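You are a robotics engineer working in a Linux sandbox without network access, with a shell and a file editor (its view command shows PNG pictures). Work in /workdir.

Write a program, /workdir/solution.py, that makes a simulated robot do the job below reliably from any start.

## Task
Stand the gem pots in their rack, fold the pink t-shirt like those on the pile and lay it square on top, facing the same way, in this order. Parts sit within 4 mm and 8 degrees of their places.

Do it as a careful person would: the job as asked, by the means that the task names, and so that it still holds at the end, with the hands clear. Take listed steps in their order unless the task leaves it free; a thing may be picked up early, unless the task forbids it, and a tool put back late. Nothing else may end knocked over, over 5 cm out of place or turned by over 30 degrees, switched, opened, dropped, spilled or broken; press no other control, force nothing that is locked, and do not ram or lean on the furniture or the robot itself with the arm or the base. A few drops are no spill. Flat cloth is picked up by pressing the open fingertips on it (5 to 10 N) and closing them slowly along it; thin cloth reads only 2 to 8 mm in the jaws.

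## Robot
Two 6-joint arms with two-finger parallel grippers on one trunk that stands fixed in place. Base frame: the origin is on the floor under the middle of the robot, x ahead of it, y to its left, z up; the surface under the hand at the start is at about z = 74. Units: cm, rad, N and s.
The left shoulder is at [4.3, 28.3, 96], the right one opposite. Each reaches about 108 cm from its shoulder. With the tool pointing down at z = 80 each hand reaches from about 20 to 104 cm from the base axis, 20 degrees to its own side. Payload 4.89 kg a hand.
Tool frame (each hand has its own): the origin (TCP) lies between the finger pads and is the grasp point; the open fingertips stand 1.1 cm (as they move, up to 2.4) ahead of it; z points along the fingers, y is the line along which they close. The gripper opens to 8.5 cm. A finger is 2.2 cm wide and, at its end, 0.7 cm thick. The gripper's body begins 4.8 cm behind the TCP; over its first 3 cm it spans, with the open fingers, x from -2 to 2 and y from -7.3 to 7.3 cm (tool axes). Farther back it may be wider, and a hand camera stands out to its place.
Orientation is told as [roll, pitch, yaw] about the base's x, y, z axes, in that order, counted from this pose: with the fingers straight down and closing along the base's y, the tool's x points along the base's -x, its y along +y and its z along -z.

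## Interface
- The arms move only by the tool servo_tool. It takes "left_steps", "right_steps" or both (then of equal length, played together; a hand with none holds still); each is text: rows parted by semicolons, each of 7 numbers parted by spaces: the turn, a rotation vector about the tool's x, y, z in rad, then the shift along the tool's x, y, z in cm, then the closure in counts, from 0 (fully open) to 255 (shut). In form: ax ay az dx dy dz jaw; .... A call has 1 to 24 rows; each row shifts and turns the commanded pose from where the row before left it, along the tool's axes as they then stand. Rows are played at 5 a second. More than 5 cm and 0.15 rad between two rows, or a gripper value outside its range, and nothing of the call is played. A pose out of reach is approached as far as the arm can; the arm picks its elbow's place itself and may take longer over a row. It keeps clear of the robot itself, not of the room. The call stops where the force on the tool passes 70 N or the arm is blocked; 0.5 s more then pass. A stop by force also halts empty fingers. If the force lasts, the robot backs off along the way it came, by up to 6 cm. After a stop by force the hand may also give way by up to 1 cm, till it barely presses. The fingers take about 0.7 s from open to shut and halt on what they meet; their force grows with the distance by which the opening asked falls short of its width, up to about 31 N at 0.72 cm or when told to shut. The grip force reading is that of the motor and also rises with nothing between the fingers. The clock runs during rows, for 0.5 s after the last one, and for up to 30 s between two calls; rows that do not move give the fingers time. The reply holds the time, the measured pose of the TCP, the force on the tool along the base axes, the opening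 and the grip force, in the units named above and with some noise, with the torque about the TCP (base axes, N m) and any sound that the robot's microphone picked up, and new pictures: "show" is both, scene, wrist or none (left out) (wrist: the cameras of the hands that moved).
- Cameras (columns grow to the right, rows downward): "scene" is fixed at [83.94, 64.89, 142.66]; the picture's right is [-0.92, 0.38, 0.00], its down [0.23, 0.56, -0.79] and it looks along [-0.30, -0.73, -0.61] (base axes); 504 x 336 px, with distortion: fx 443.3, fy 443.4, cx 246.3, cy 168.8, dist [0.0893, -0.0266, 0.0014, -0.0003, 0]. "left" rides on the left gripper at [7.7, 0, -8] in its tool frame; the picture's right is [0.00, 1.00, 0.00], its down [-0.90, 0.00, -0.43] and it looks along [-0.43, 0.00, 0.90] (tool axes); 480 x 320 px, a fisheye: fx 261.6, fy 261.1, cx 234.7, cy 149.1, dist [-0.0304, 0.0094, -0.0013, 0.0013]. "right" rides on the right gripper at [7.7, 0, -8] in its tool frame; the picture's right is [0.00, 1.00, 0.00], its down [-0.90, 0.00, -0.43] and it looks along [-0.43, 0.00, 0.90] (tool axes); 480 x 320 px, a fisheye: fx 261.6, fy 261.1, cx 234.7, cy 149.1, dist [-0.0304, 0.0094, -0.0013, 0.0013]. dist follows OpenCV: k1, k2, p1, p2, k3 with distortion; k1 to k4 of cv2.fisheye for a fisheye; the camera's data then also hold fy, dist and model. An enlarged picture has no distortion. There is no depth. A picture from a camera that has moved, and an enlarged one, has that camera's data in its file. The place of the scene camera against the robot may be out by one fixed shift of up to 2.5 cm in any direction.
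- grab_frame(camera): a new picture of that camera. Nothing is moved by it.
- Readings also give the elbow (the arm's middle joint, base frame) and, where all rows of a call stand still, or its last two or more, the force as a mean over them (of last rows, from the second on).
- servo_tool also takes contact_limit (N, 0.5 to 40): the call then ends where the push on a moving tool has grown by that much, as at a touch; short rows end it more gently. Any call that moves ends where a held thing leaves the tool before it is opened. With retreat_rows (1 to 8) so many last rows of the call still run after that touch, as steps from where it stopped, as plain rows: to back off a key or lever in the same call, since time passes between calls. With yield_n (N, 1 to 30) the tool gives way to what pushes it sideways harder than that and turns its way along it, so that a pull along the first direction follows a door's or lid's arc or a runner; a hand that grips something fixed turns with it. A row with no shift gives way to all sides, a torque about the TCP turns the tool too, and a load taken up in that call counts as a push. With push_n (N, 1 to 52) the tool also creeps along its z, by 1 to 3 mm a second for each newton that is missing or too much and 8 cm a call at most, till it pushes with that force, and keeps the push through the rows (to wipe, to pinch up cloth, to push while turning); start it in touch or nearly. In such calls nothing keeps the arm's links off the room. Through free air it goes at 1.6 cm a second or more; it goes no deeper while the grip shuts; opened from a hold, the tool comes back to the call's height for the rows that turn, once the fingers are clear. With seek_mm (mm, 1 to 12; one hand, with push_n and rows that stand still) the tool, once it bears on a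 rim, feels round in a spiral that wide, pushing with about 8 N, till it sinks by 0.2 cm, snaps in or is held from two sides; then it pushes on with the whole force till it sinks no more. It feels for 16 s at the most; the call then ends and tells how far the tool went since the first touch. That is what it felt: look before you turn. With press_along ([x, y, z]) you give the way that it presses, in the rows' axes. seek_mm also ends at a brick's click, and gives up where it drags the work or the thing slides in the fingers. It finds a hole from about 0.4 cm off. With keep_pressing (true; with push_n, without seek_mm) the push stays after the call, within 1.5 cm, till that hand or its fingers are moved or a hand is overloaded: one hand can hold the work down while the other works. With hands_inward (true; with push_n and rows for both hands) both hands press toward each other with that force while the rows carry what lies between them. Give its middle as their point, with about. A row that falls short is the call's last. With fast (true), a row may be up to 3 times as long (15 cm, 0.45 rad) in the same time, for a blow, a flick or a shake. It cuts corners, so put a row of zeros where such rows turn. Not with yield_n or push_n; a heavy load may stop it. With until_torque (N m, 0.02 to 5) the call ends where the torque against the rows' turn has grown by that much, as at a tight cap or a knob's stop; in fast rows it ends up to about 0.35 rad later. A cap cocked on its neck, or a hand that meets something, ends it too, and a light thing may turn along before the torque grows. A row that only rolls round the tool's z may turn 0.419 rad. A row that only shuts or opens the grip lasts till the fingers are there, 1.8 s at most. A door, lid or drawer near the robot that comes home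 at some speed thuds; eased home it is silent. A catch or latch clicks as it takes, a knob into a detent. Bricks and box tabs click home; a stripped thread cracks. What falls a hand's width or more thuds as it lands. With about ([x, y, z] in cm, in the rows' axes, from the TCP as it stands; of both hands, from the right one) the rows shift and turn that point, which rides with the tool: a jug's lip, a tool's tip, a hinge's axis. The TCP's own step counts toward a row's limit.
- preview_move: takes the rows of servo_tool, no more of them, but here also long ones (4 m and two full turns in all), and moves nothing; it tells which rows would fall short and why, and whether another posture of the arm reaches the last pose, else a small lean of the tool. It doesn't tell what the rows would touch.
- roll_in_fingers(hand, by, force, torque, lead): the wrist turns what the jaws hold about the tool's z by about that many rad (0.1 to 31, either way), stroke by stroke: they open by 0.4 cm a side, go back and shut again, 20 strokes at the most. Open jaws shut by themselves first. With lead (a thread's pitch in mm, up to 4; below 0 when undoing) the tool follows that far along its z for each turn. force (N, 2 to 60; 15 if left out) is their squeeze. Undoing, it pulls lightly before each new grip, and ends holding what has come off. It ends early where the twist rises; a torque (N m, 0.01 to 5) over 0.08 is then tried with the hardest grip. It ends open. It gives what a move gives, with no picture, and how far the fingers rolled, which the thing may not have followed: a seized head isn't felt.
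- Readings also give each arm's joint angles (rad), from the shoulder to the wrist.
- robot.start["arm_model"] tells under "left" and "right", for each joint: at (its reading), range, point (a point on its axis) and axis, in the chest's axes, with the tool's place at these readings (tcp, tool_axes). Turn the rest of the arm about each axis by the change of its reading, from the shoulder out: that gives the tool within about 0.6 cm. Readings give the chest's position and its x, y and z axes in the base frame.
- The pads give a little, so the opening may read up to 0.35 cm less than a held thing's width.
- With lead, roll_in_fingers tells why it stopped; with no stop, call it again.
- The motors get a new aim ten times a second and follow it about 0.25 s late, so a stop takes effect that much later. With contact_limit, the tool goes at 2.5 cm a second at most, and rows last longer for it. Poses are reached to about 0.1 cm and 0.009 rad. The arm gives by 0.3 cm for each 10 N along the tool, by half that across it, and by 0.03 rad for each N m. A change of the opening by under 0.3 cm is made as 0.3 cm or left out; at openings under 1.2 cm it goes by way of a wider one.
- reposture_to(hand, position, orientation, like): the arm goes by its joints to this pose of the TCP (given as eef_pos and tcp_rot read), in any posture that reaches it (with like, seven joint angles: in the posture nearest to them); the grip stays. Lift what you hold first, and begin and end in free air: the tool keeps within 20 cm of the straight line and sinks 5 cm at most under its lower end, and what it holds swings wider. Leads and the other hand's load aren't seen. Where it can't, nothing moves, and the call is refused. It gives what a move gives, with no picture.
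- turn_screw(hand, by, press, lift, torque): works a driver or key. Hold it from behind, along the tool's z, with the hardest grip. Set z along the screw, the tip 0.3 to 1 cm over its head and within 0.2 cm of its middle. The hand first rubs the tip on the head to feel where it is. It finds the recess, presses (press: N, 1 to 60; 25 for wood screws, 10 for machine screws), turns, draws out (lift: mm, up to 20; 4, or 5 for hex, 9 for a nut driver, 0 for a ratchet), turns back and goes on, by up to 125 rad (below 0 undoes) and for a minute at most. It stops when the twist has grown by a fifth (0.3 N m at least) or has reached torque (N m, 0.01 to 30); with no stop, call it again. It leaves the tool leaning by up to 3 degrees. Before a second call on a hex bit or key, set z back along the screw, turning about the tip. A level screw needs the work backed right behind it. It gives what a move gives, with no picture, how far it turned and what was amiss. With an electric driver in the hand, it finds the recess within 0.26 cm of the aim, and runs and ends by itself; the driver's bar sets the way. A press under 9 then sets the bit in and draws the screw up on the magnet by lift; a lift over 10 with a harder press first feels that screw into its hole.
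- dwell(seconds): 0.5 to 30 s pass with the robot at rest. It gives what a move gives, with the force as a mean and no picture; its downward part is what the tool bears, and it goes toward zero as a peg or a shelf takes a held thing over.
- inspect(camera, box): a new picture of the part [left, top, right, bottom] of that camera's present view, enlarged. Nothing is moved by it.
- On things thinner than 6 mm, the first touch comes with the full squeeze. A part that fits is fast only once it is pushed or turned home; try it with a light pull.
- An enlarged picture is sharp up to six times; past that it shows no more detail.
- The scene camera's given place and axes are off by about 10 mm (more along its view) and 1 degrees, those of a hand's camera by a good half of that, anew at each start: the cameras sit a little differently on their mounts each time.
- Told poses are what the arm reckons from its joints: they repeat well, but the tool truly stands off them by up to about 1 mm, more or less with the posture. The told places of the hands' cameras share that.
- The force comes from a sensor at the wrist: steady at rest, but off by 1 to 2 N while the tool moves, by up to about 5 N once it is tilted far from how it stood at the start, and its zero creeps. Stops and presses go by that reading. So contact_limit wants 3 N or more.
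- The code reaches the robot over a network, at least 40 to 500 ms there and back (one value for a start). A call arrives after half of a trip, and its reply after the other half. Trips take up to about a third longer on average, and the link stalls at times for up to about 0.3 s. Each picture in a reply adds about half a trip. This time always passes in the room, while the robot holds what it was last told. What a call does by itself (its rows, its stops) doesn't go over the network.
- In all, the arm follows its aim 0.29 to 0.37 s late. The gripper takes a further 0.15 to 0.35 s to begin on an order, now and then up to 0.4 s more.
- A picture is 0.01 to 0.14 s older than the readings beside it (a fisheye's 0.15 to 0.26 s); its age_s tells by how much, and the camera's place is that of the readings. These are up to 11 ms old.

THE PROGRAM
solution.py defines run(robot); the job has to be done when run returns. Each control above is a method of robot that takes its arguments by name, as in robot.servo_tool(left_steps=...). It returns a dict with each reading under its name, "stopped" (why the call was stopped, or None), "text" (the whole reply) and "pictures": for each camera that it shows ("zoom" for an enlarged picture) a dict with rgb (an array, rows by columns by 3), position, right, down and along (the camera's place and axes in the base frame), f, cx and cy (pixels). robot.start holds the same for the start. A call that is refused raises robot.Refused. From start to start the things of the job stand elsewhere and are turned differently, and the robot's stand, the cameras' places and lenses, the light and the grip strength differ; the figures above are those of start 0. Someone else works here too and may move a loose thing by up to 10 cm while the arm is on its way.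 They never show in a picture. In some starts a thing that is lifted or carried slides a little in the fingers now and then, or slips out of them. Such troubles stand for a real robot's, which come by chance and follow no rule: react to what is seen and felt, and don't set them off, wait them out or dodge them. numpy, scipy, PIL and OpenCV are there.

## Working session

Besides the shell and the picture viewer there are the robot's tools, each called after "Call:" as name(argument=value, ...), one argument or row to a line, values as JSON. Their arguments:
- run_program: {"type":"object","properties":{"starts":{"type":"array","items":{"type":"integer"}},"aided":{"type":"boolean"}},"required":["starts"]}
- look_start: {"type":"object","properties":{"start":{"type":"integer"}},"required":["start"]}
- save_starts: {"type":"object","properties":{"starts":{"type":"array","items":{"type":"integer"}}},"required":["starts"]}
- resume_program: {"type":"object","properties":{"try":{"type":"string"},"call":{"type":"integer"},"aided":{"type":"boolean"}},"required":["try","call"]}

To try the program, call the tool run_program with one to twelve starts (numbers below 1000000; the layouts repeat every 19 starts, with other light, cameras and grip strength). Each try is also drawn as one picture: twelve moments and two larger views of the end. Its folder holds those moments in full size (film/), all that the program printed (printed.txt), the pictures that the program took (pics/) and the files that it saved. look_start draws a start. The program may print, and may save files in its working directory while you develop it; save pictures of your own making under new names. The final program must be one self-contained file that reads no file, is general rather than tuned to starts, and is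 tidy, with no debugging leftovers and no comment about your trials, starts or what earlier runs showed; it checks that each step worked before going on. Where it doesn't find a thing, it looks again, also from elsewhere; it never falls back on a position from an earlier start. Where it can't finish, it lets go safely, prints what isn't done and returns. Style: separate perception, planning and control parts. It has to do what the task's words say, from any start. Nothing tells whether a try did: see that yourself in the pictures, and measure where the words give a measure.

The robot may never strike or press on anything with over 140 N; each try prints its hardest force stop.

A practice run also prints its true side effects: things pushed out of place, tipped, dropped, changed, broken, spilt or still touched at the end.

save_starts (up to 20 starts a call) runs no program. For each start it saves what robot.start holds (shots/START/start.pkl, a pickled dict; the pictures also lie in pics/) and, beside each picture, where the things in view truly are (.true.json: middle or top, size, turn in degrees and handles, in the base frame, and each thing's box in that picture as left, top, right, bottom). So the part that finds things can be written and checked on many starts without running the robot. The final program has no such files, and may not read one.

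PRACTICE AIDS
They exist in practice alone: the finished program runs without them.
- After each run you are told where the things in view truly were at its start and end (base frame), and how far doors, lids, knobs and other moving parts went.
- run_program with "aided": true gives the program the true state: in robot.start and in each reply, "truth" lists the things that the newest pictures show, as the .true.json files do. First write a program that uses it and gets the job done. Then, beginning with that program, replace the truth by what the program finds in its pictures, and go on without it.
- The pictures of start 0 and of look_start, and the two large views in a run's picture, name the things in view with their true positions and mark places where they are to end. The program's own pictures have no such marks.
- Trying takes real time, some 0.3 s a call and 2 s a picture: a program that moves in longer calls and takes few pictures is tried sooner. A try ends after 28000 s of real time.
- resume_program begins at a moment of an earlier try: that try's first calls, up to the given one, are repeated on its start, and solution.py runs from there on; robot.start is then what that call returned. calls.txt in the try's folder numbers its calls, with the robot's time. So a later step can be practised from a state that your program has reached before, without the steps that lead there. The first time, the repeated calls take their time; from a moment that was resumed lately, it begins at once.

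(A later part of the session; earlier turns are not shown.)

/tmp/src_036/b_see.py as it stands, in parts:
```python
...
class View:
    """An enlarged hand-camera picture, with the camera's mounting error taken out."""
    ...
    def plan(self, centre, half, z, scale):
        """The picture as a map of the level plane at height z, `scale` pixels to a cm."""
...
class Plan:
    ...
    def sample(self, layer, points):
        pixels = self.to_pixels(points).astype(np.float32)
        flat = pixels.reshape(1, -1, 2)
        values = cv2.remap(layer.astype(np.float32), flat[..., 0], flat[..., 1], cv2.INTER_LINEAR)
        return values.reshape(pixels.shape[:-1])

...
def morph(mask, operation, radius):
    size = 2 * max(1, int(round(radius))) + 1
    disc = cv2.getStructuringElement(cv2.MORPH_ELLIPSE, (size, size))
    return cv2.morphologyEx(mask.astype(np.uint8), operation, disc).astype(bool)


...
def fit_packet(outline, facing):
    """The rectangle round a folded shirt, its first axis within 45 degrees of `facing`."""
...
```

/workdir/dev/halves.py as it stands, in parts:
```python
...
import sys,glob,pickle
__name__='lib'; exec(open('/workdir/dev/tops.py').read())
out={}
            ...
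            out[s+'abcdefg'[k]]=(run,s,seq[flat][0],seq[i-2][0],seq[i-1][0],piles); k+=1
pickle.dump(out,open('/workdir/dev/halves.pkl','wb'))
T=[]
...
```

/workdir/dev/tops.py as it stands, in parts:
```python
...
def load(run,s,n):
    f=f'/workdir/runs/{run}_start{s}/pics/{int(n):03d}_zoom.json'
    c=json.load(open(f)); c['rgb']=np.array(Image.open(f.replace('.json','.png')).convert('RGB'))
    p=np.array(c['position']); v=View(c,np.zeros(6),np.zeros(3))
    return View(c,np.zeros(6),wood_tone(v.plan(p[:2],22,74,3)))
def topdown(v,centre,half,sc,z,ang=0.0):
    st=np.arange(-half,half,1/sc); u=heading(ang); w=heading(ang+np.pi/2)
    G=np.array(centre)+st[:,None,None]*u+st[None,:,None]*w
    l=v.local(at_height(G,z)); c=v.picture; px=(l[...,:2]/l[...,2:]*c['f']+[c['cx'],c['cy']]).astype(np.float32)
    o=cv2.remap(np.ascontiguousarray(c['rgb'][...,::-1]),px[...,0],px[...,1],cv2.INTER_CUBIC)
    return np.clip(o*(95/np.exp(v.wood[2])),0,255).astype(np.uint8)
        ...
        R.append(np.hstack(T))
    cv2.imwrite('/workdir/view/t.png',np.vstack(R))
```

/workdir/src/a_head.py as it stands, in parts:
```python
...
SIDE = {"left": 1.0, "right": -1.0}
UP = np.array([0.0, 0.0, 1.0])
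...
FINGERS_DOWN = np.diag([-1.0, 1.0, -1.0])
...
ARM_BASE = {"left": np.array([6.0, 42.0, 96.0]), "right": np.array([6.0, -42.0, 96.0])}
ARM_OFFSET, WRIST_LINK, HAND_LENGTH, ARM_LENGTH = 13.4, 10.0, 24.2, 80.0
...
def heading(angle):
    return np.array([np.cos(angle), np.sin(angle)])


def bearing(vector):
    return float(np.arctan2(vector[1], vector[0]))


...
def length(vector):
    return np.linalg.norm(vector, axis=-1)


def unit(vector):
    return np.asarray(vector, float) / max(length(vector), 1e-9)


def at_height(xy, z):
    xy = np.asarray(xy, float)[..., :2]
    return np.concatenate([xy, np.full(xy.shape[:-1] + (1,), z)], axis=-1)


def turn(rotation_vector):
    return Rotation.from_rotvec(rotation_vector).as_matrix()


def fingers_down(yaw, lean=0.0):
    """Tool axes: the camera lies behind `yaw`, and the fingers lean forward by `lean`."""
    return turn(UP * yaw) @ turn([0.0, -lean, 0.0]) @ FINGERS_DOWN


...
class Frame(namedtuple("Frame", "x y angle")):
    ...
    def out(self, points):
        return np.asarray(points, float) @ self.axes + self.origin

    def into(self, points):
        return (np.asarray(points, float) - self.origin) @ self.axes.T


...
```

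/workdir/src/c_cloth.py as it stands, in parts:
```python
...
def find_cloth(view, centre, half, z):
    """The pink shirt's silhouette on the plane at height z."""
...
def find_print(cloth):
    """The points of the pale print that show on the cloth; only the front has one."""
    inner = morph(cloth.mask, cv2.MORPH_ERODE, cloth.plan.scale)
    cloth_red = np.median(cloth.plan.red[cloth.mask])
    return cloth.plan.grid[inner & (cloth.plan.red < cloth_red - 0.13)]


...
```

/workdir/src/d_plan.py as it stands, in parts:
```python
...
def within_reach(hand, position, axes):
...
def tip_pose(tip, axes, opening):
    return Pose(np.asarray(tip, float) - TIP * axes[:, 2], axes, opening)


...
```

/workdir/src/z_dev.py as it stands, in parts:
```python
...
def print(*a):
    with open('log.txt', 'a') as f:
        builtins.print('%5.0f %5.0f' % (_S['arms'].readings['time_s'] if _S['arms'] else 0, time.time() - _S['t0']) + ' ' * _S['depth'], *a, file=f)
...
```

```bash
cd /workdir; awk 'NR>=376 && NR<=412 {printf "%s:%.1f:%s ", $1,$2-p,substr($4,1,1)} {p=$2}' runs/044_start125/calls.txt; echo; head -3 runs/044_start125/calls.txt; grep -n "preview_move\|inspect" runs/044_start130/calls.txt | awk -F: '{print $2}' | awk '{printf "%s%s ", $1,substr($4,1,1)}'; echo; cat dev/state.py; grep -h "blocked" runs/0[34]*/log.txt | cut -c1-300 | head; sed -n 80,140p src/a_head.py
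```

```text
376:5.6:s 377:2.5:s 378:0.1:i 379:0.3:p 380:5.0:s 381:1.5:s 382:1.4:s 383:1.4:s 384:1.4:s 385:1.3:s 386:7.7:s 387:4.1:s 388:2.0:s 389:1.4:s 390:1.5:s 391:0.1:p 392:5.5:s 393:2.2:s 394:0.1:i 395:0.2:p 396:4.0:s 397:0.0:i 398:0.3:p 399:3.2:s 400:1.6:s 401:1.4:s 402:1.3:s 403:1.4:s 404:1.4:s 405:7.8:s 406:1.8:s 407:0.0:i 408:0.2:i 409:6.6:s 410:1.9:s 411:4.4:s 412:2.7:s 
1 2.5 s servo_tool
2 2.6 s inspect
3 2.8 s inspect
2i 3i 4p 6i 8i 10i 11p 14i 16i 18i 20i 22i 28i 29i 36i 38i 44i 45i 54i 56i 62i 63i 71i 72p 74i 75p 85i 86p 104p 106i 107p 126p 129i 130p 142p 144i 145p 154p 157i 158p 169p 171i 172p 183p 186i 187p 189i 190p 199i 200i 207p 212i 222p 225i 234p 237i 240i 241p 243p 244p 245p 246p 247p 250i 251p 253p 254p 255p 256p 257p 260i 261p 263p 264p 265p 266p 267p 270p 
import sys,re
t=open('/workdir/runs/%s/log.txt'%sys.argv[1]).read()
l=[l for l in t.split('\n') if 'STATE' in l][0]; st=eval(l[l.index('STATE')+6:])
m=re.search(r'misplacement .*\]\) \(\((.*?)\) \[(.*?)\]\)\) =',t)
if m: st['room'][5]=[float(v) for v in m.group(1).split()]; st['room'][6]=[float(v) for v in m.group(2).split()]
print('ST =',st)
def turn(rotation_vector):
    return Rotation.from_rotvec(rotation_vector).as_matrix()


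def fingers_down(yaw, lean=0.0):
    """Tool axes: the camera lies behind `yaw`, and the fingers lean forward by `lean`."""
    return turn(UP * yaw) @ turn([0.0, -lean, 0.0]) @ FINGERS_DOWN


def leaned(axes, toward, angle):
    """Tool axes with the fingers swung toward a level direction."""
    return turn(np.cross(at_height(toward, 0.0), UP) * angle) @ axes


class Frame(namedtuple("Frame", "x y angle")):
    """A place and direction on the table."""

    @property
    def origin(self):
        return np.array([self.x, self.y])

    @property
    def axes(self):
        return np.array([heading(self.angle), heading(self.angle + np.pi / 2)])

    def out(self, points):
        return np.asarray(points, float) @ self.axes + self.origin

    def into(self, points):
        return (np.asarray(points, float) - self.origin) @ self.axes.T


def box_corners(half):
    return np.array([(1, 1), (-1, 1), (-1, -1), (1, -1)]) * np.asarray(half, float)


def along_outline(polygon, spacing):
    """Evenly spaced points on a closed polygon."""
    closed = np.vstack([polygon, polygon[:1]])
    run = np.concatenate([[0.0], np.cumsum(length(np.diff(closed, axis=0)))])
    stops = np.arange(0.0, run[-1], spacing)
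    return np.column_stack([np.interp(stops, run, closed[:, k]) for k in (0, 1)])


def box_distance(frame, half, points):
    """How far points lie outside a rectangle; negative inside."""
    excess = np.abs(frame.into(points)) - half
    return length(np.maximum(excess, 0.0)) + np.minimum(excess.max(axis=-1), 0.0)
```

```bash
cd /workdir; cp solution.py dev/final_044.py; cat > solution.py <<'E'
def run(robot):
    print(robot.start['text'])
    robot.grab_frame(camera='scene')
E
```

```text
(no output)
```

Call:
resume_program(
  try="044_start125",
  call=372,
)

```text
start 125: the program ran to its end; ended at 682 s after 1 calls; force stops 0; side effects: gem tee is still touched; picture: runs/045_start125/film.png
truly, at the start (base frame, cm): pot rack middle [75.7, 9.1, 74.8], turned 92.0 degrees; gem pot middle [44.9, 21.5, 75.9], turned 72.0 degrees; gem pot middle [58.0, 6.6, 75.9], turned 44.0 degrees; gem pot middle [49.0, 12.5, 75.9], turned -60.0 degrees; pink t-shirt middle [61.2, 36.1, 76.6], its own corners (two of the hem, then the upper outer ends) [[63.0, 36.1, 74.1], [57.8, 40.2, 74.1], [54.5, 42.8, 74.5], [70.0, 31.6, 74.1]], the middle of its top edge [56.9, 46.8, 74.1], 24% lying open; folded green t-shirt middle [50.6, -13.2, 77.1], turned -90.0 degrees; folded white t-shirt middle [51.6, -12.9, 75.0], turned -92.0 degrees; wide petal ring middle [60.8, -36.7, 75.1], turned -90.0 degrees; wide petal ring middle [45.8, -36.7, 75.1], turned -80.0 degrees
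truly, at the end (base frame, cm): pot rack middle [75.8, 8.9, 74.8], turned 92.0 degrees; gem pot middle [76.1, 2.2, 76.5], turned 73.0 degrees; gem pot middle [75.7, 9.0, 76.5], turned 44.0 degrees; gem pot middle [75.6, 15.7, 76.5], turned -60.0 degrees; pink t-shirt middle [60.1, 36.7, 74.9], its own corners (two of the hem, then the upper outer ends) [[82.8, 40.4, 75.1], [81.9, 35.5, 75.4], [50.7, 32.9, 75.9], [49.8, 33.2, 78.5]], the middle of its top edge [40.7, 36.1, 74.2], 47% lying open
time_s: 682.1
left_eef_pos: [81.7, 44.65, 76.7]
left_tcp_rot: [-0.009, -0.009, -1.496]
left_force: [-1.7, -1.6, 4.4]
left_mean force: [0.69, -2.57, 5.74]
left_wrist_torque: [0.19, 0.07, -0.01]
left_opening: 3.26
left_grip_force: 1.5
left_joint angles: [-0.215, 0.873, 0.0, 1.306, 2.168, 1.564, -1.71]
left_elbow: [37.88, 48.31, 123.3]
right_eef_pos: [81.16, 31.26, 78.56]
right_tcp_rot: [0.018, 0.916, -2.07]
right_force: [-1.3, -1.4, 1.3]
right_mean force: [-1.68, -1.42, 1.53]
right_wrist_torque: [-0.04, -0.05, -0.01]
right_opening: 3.18
right_grip_force: 0.0
right_joint angles: [0.557, 1.487, 0.0, 0.442, 2.784, 1.185, 2.812]
right_elbow: [41.6, -19.01, 99.49]
left joints allow a turn about the tool's z of: [1.222, -4.712]
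right joints allow a turn about the tool's z of: [0.175, -5.76]
the right forearm leant on something, up to 71 N
chest position: [-0.02, -0.0, 96.01]
chest axes: [[1.0, 0.0, 0.0002], [0.0, 1.0, 0.0001], [-0.0002, -0.0001, 1.0]]
hardest press of base, trunk or arm so far: 71 N
stops so far: 1
stopped in row 3 (right hand): the arm was blocked (forearm on something outside); the commanded pose is now the measured one
```

```bash
cd /workdir; cp dev/final_044.py solution.py; cat > /tmp/fk.py <<'E'
import pickle
exec(open('/workdir/solution.py').read())
np.set_printoptions(precision=1,suppress=True)
st=pickle.load(open('/workdir/shots/0/start.pkl','rb')); m=st['arm_model']['right']
q=[0.557, 1.487, 0.0, 0.442, 2.784, 1.185, 2.812]
J=m['joints'] if 'joints' in m else m
R=np.eye(3); t=np.zeros(3)
for j,a in zip(J,q):
    p=R@np.array(j['point'])+t; ax=R@np.array(j['axis'])
    print(p+[0,0,96],ax.round(2))
    Q=turn(ax*(a-j['at'])); R=Q@R; t=Q@(t-p)+p
print('tcp',R@np.array(m['tcp'])+t+[0,0,96])
axes=Rotation.from_euler('xyz',[0.018,0.916,-2.07]).as_matrix()@FINGERS_DOWN
hand='right'; position=np.array([81.16,31.26,78.56])
wrist = position - HAND_LENGTH * axes[:, 2] - ARM_BASE[hand]
swing = np.arcsin(min(ARM_OFFSET / max(length(wrist[:2]), 1e-6), 1.0))
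outward = at_height(heading(bearing(wrist) + SIDE[hand] * swing), 0.0)
link = unit(np.cross(axes[:, 2], np.cross(UP, outward)))
end = wrist - WRIST_LINK * link
print('wrist',wrist+ARM_BASE[hand],'end',end+ARM_BASE[hand],'in plane',ARM_BASE[hand]+outward*(end@outward)+UP*end[2])
E
python3 /tmp/fk.py; grep -h "< choose" runs/03[6]*/log.txt runs/040*/log.txt | grep -o " -0\.[6-9]0)" | sort | uniq -c;  grep  "< choose" runs/03[6]*/log.txt runs/040*/log.txt | grep " -0\.[6-9]0)" | cut -c1-150
```

```text
      1  -0.60)
      1  -0.70)
      1  -0.90)
runs/036_start49/log.txt:  302  1570  < choose  = {l:([81.6  44.31] -1.57 0.00) r:([80.8  30.11] -1.87 -0.70)} 
runs/040_start68/log.txt:  318  1373  < choose  = {l:([81.95 45.43] -1.51 0.00) r:([81.66 30.55] -1.81 -0.90)} 
runs/040_start69/log.txt:  367  1686  < choose  = {l:([87.89 28.82] 0.02 0.00) r:([58.29 35.63] -0.88 -0.60)} Traceback (most recent call last):
  File "/tmp/fk.py", line 9, in <module>
    p=R@np.array(j['point'])+t; ax=R@np.array(j['axis'])
                 ~^^^^^^^^^
TypeError: string indices must be integers, not 'str'
```

```bash
cd /workdir; ls runs/045_start125/pics runs/045_start125/film
```

```text
runs/045_start125/film:
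00_0s.png
01_31s.png
02_66s.png
03_89s.png
04_119s.png
05_156s.png
06_228s.png
07_288s.png
08_363s.png
09_465s.png
10_643s.png
11_682s.png

runs/045_start125/pics:
421_scene.json
421_scene.png
```

```bash
cd /workdir; python3 - <<'E'
import pickle
st=pickle.load(open('/workdir/shots/0/start.pkl','rb')); print(str(st['arm_model']['right'])[:900])
E
```

```text
{'at': [0.05969, 0.26599, 0.0, 1.61984, 1.88635, 1.57202, 0.05829], 'range': [[-2.96706, 2.96706], [-1.65806, 1.95477], [0.0, 0.0], [0.03491, 2.86234], [-1.15192, 4.76475], [-2.96706, 2.96706], [-3.05433, 3.05433]], 'point': [[6.0, -42.0, 0.0], [5.18, -28.22, 0.0], [5.18, -28.22, 0.0], [17.11, -40.63, 41.01], [54.32, -38.41, 28.86], [53.56, -25.73, 28.86], [63.55, -25.15, 18.86]], 'axis': [[0.0, 0.0, 1.0], [-0.0597, 0.9982, 0.0], [0.0, 0.0, 0.0], [-0.0597, 0.9982, 0.0], [0.0597, -0.9982, 0.0], [-0.9982, -0.0597, -0.0005], [0.0006, -0.0011, -1.0]], 'slides': [False, False, False, False, False, False, False], 'tcp': [63.55, -25.16, 4.66], 'tool_axes': [[-1.0, -0.0014, -0.0006], [-0.0014, 1.0, -0.0011], [0.0006, -0.0011, -1.0]]}
```

View /workdir/runs/045_start125/pics/421_scene.png

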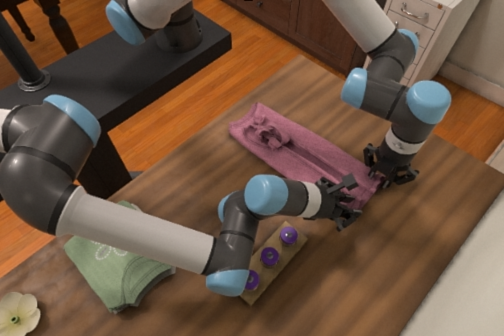

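```bash
cd /workdir; python3 - <<'E'
s=open('/tmp/fk.py').read()
s=s.replace("J=m['joints'] if 'joints' in m else m","J=[dict(point=p,axis=a,at=b) for p,a,b in zip(m['point'],m['axis'],m['at'])]")
s+='''
for name,xy,yaw,lean in (('125',(81.7,33),-2.07,-0.9),('68',(81.66,30.55),-1.81,-0.9),('49',(80.8,30.11),-1.87,-0.7),('69',(58.29,35.63),-0.88,-0.6)):
    pose=tip_pose(at_height(xy,74.0),fingers_down(yaw,lean),0); axes=pose.axes
    wrist = pose.position - HAND_LENGTH * axes[:, 2] - ARM_BASE[hand]
    swing = np.arcsin(min(ARM_OFFSET / max(length(wrist[:2]), 1e-6), 1.0))
    outward = at_height(heading(bearing(wrist) + SIDE[hand] * swing), 0.0)
    link = unit(np.cross(axes[:, 2], np.cross(UP, outward)))
    end = wrist - WRIST_LINK * link
    print(name,ARM_BASE[hand]+outward*(end@outward)+UP*end[2])
# how far can each lean reach, for the jaws closing along x (hem) at y=31
for lean in (0.55,-0.6,-0.7,-0.8,-0.9):
    best=max((x,-abs(abs(yaw)-1.57),yaw) for x in np.arange(70,100,0.5) for yaw in np.arange(-2.5,2.5,0.1) if within_reach('right',*tip_pose(np.array([x,31,77.]),fingers_down(yaw,lean),0)[:2]))
    print(lean,np.round(best,2))
'''
exec(s)
E
grep -n "place_for_folding" runs/036_start49/log.txt runs/040_start68/log.txt | cut -c1-160 | tail -3;  grep -n "STATE" runs/040_start68/log.txt | cut -c1-260
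```

```text
[  6. -42.  96.] [0. 0. 1.]
[ -1.3 -30.3  96. ] [-0.5  0.8  0. ]
[ -1.3 -30.3  96. ] [0. 0. 0.]
[ 41.6 -19.   99.6] [-0.5  0.8 -0. ]
[72.8  0.4 85.8] [ 0.5 -0.8  0. ]
[66.  11.2 85.8] [-0.6 -0.3 -0.8]
[75.6 21.5 87.3] [ 0.4  0.7 -0.6]
tcp [81.2 31.3 78.7]
wrist [71.6 14.6 93.3] end [66.  11.1 85.8] in plane [73.1 -0.2 85.8]
125 [73.1 -0.2 83.1]
68 [76.2 -5.1 84.1]
49 [75.1 -2.1 89.1]
69 [68.3  7.3 96.1]
0.55 [79.  -0.6  1. ]
-0.6 [80.  -0.6 -2.2]
-0.7 [82.  -0.6 -2.2]
-0.8 [83.5 -0.6 -2.2]
-0.9 [84.5 -0.6 -2.2]
runs/036_start49/log.txt:61:  201  1099  < place_for_folding () = (37.25 37.99 0.00) 
runs/040_start68/log.txt:56:  198   675  < place_for_folding () = (37.75 37.55 0.00) 
36:  118   126 STATE {'room': [74.0, (34.75), (104.75), (68.25), [(75.77242868118975), (9.110369070118931), (1.6034848021606218)], [(50.44026403621317), (-13.449979118488871), (0.017580277442409198)], [(10.655164389872514), (8.827732822467741)]], 'mounts': {'l
```

```bash
cd /workdir; cat > /tmp/col.py <<'E'
import sys,glob,pickle
__name__='lib'; exec(open('/workdir/dev/tops.py').read())
def find_collar(cloth, packet):
    """The lowest point of the collar's seam, in the packet's frame, and how dark that seam shows."""
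    dark = cv2.GaussianBlur(cloth.plan.light, (0, 0), 0.6 * cloth.plan.scale) - cloth.plan.light
    dark = np.clip(dark, -0.05, 0.08) * morph(cloth.mask, cv2.MORPH_ERODE, 0.4 * cloth.plan.scale)
    angles = np.linspace(-1.2, 1.2, 25)
    spots = np.array(list(product(np.arange(0.0, 9.0, 0.2), np.arange(-5.0, 5.0, 0.2))))
    best = (-np.inf, None)
    for width,depth in product(WIDTHS,DEPTHS):
        seam = np.column_stack([depth * (1.0 - np.cos(angles)), width * np.sin(angles)])
        scores = np.array([cloth.plan.sample(dark, packet.frame.out(spots + point)) for point in seam]).mean(axis=0)
        best = max(best, (scores.max(), tuple(spots[scores.argmax()]),width,depth))
    return best
WIDTHS=(5.2,5.6,6.0); DEPTHS=(5.0,6.0,7.0)
H=pickle.load(open('/workdir/dev/halves.pkl','rb')); items=[]
H['112a']=H['112a'][:5]+([289],)
for key,(run,s,flat,strip,half,piles) in H.items():
    v=load(run,s,piles[-1]); items.append((key,v,find_cloth(v,v.position[:2],30,79.3)))
for d in sorted(glob.glob('/workdir/runs/040_start*')):
    pic,pos,axes,wood,centre,half,z=pickle.load(open(sorted(glob.glob(d+'/c*.pkl'))[-1],'rb'))
    v=View(pic,np.zeros(6),wood); v.position,v.axes=pos,axes; items.append((d[-2:],v,find_cloth(v,centre,half,z)))
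T=[]
for key,v,c in items:
    p=fit_packet(c.outline,0.0); sc,(u,w),wd,dp=find_collar(c,p); l=p.frame.into(c.outline)
    pr=p.frame.into(find_print(c)); pm=np.percentile(pr,[2,98],axis=0).mean(axis=0)
    corner=[l[(sg*l[:,1]>p.half[1]-2.3),0].max()-u for sg in (1,-1)]
    print(key,'score %.3f'%sc,'shape',wd,dp,'off %.1f'%w,'end %.1f'%(l[:,0].max()-u),'corners %.1f %.1f'%tuple(corner),'print %.1f %.1f'%(u-pm[0],pm[1]),'size %.1f %.1f'%tuple(2*p.half))
    o=topdown(v,p.frame.out((5,0)),11.5,7,79.3,p.frame.angle+np.pi)[25:140,:161].copy()
    a=np.linspace(-1.2,1.2,7)
    for x,y in np.column_stack([u+dp*(1-np.cos(a)),w+wd*np.sin(a)]): cv2.circle(o,(int((11.5-y)*7),int((11.5+5-x)*7)-25),1,(0,255,0),-1)
    cv2.putText(o,key,(3,110),0,0.4,(0,255,255),1,cv2.LINE_AA); T.append(o)
while len(T)%8: T.append(np.zeros_like(T[0]))
cv2.imwrite('/workdir/view/t.png',np.vstack([np.hstack(T[i:i+8]) for i in range(0,len(T),8)]))
E
python3 /tmp/col.py
```

```text
100a score 0.068 shape 5.6 6.0 off 0.2 end 6.9 corners 6.3 5.7 print 8.0 0.6 size 21.9 18.5
101a score 0.069 shape 5.2 5.0 off -0.6 end 7.3 corners 6.3 6.0 print 7.6 -0.2 size 21.5 18.6
102a score 0.064 shape 5.6 7.0 off -0.8 end 7.8 corners 7.3 7.3 print 7.5 0.0 size 21.4 19.3
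103a score 0.067 shape 6.0 7.0 off 0.0 end 7.0 corners 6.8 5.9 print 7.6 0.4 size 21.7 18.8
104a score 0.070 shape 5.2 5.0 off -0.8 end 7.5 corners 6.2 6.1 print 7.7 -0.0 size 21.8 18.1
105a score 0.068 shape 5.6 6.0 off 0.0 end 7.3 corners 5.8 6.1 print 8.0 -0.3 size 22.5 20.0
106a score 0.070 shape 6.0 7.0 off 1.0 end 8.2 corners 5.1 4.4 print 7.6 -0.5 size 28.0 21.4
106b score 0.065 shape 5.2 5.0 off 1.0 end 8.3 corners 7.5 5.4 print 7.8 1.8 size 22.0 20.2
107a score 0.067 shape 6.0 7.0 off -0.2 end 7.4 corners 5.4 6.2 print 7.6 0.2 size 22.4 17.6
108a score 0.071 shape 5.2 5.0 off -0.8 end 7.4 corners 6.5 5.9 print 7.9 -0.5 size 21.9 19.6
109a score 0.062 shape 5.2 5.0 off -0.6 end 6.9 corners 6.7 6.3 print 7.7 -0.1 size 20.9 17.4
110a score 0.058 shape 5.2 5.0 off -0.8 end 7.1 corners 7.0 7.1 print 7.4 0.2 size 21.2 18.2
111a score 0.068 shape 6.0 6.0 off -0.8 end 7.0 corners 6.3 6.6 print 7.9 -0.1 size 21.8 19.3
112a score 0.061 shape 5.6 7.0 off -0.2 end 7.4 corners 6.4 6.2 print 7.4 0.6 size 21.2 18.2
113a score 0.063 shape 5.2 7.0 off -0.2 end 7.1 corners 7.1 6.5 print 9.4 -0.2 size 22.6 19.7
114a score 0.067 shape 5.6 7.0 off -1.4 end 7.6 corners 7.0 6.7 print 7.3 -0.3 size 20.9 18.2
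115a score 0.072 shape 5.6 7.0 off -0.2 end 7.9 corners 6.4 6.2 print 7.7 0.1 size 22.3 19.3
117a score 0.074 shape 5.2 7.0 off -0.2 end 5.9 corners 5.6 5.6 print 9.9 0.2 size 22.3 20.0
118a score 0.063 shape 5.2 5.0 off 0.2 end 7.1 corners 5.8 5.9 print 7.6 0.3 size 21.9 19.8
119a score 0.070 shape 5.2 5.0 off 0.0 end 3.7 corners 3.6 3.2 print 10.3 -0.1 size 20.8 18.7
120a score 0.071 shape 5.2 5.0 off -0.4 end 7.4 corners 7.3 5.9 print 7.5 0.2 size 21.4 18.6
125a score 0.053 shape 5.2 5.0 off 2.8 end 5.6 corners 5.6 4.8 print 7.7 1.6 size 20.3 17.1
126a score 0.066 shape 5.2 5.0 off 2.6 end 7.5 corners 6.6 5.9 print 7.9 1.7 size 22.5 18.8
130a score 0.070 shape 6.0 6.0 off 0.0 end 6.9 corners 5.6 4.3 print 7.3 0.5 size 23.6 19.7
57 score 0.061 shape 5.6 6.0 off -0.8 end 7.0 corners 5.1 5.8 print 7.5 -0.3 size 22.1 18.8
58 score 0.056 shape 6.0 6.0 off -1.0 end 7.6 corners 7.3 7.0 print 7.5 0.1 size 21.5 19.0
61 score 0.067 shape 5.6 6.0 off -0.8 end 8.4 corners 7.6 7.5 print 7.7 -0.4 size 22.0 19.7
64 score 0.054 shape 5.2 7.0 off -2.8 end 6.2 corners 5.9 5.2 print 8.7 -0.4 size 21.5 19.3
66 score 0.072 shape 5.2 5.0 off -0.8 end 6.9 corners 6.6 6.2 print 7.7 0.2 size 21.2 17.7
67 score 0.069 shape 5.2 5.0 off -0.2 end 8.2 corners 8.2 7.8 print 7.8 0.1 size 21.9 18.9
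68 score 0.053 shape 5.2 5.0 off 1.0 end 7.3 corners 7.2 6.0 print 7.6 -0.0 size 21.6 20.3
69 score 0.058 shape 5.2 5.0 off 1.8 end 7.0 corners 6.5 5.1 print 7.3 0.4 size 22.4 18.0
70 score 0.065 shape 5.2 6.0 off 0.2 end 5.3 corners 4.8 3.9 print 9.3 0.5 size 21.5 18.9
71 score 0.059 shape 5.2 5.0 off -1.0 end 4.2 corners 3.4 3.9 print 9.9 -0.0 size 20.8 17.6
72 score 0.060 shape 5.2 5.0 off -0.6 end 7.2 corners 6.0 6.1 print 7.4 -0.7 size 21.6 18.1
73 score 0.065 shape 5.6 5.0 off 0.6 end 6.8 corners 5.2 5.8 print 7.8 0.4 size 22.0 19.3
```

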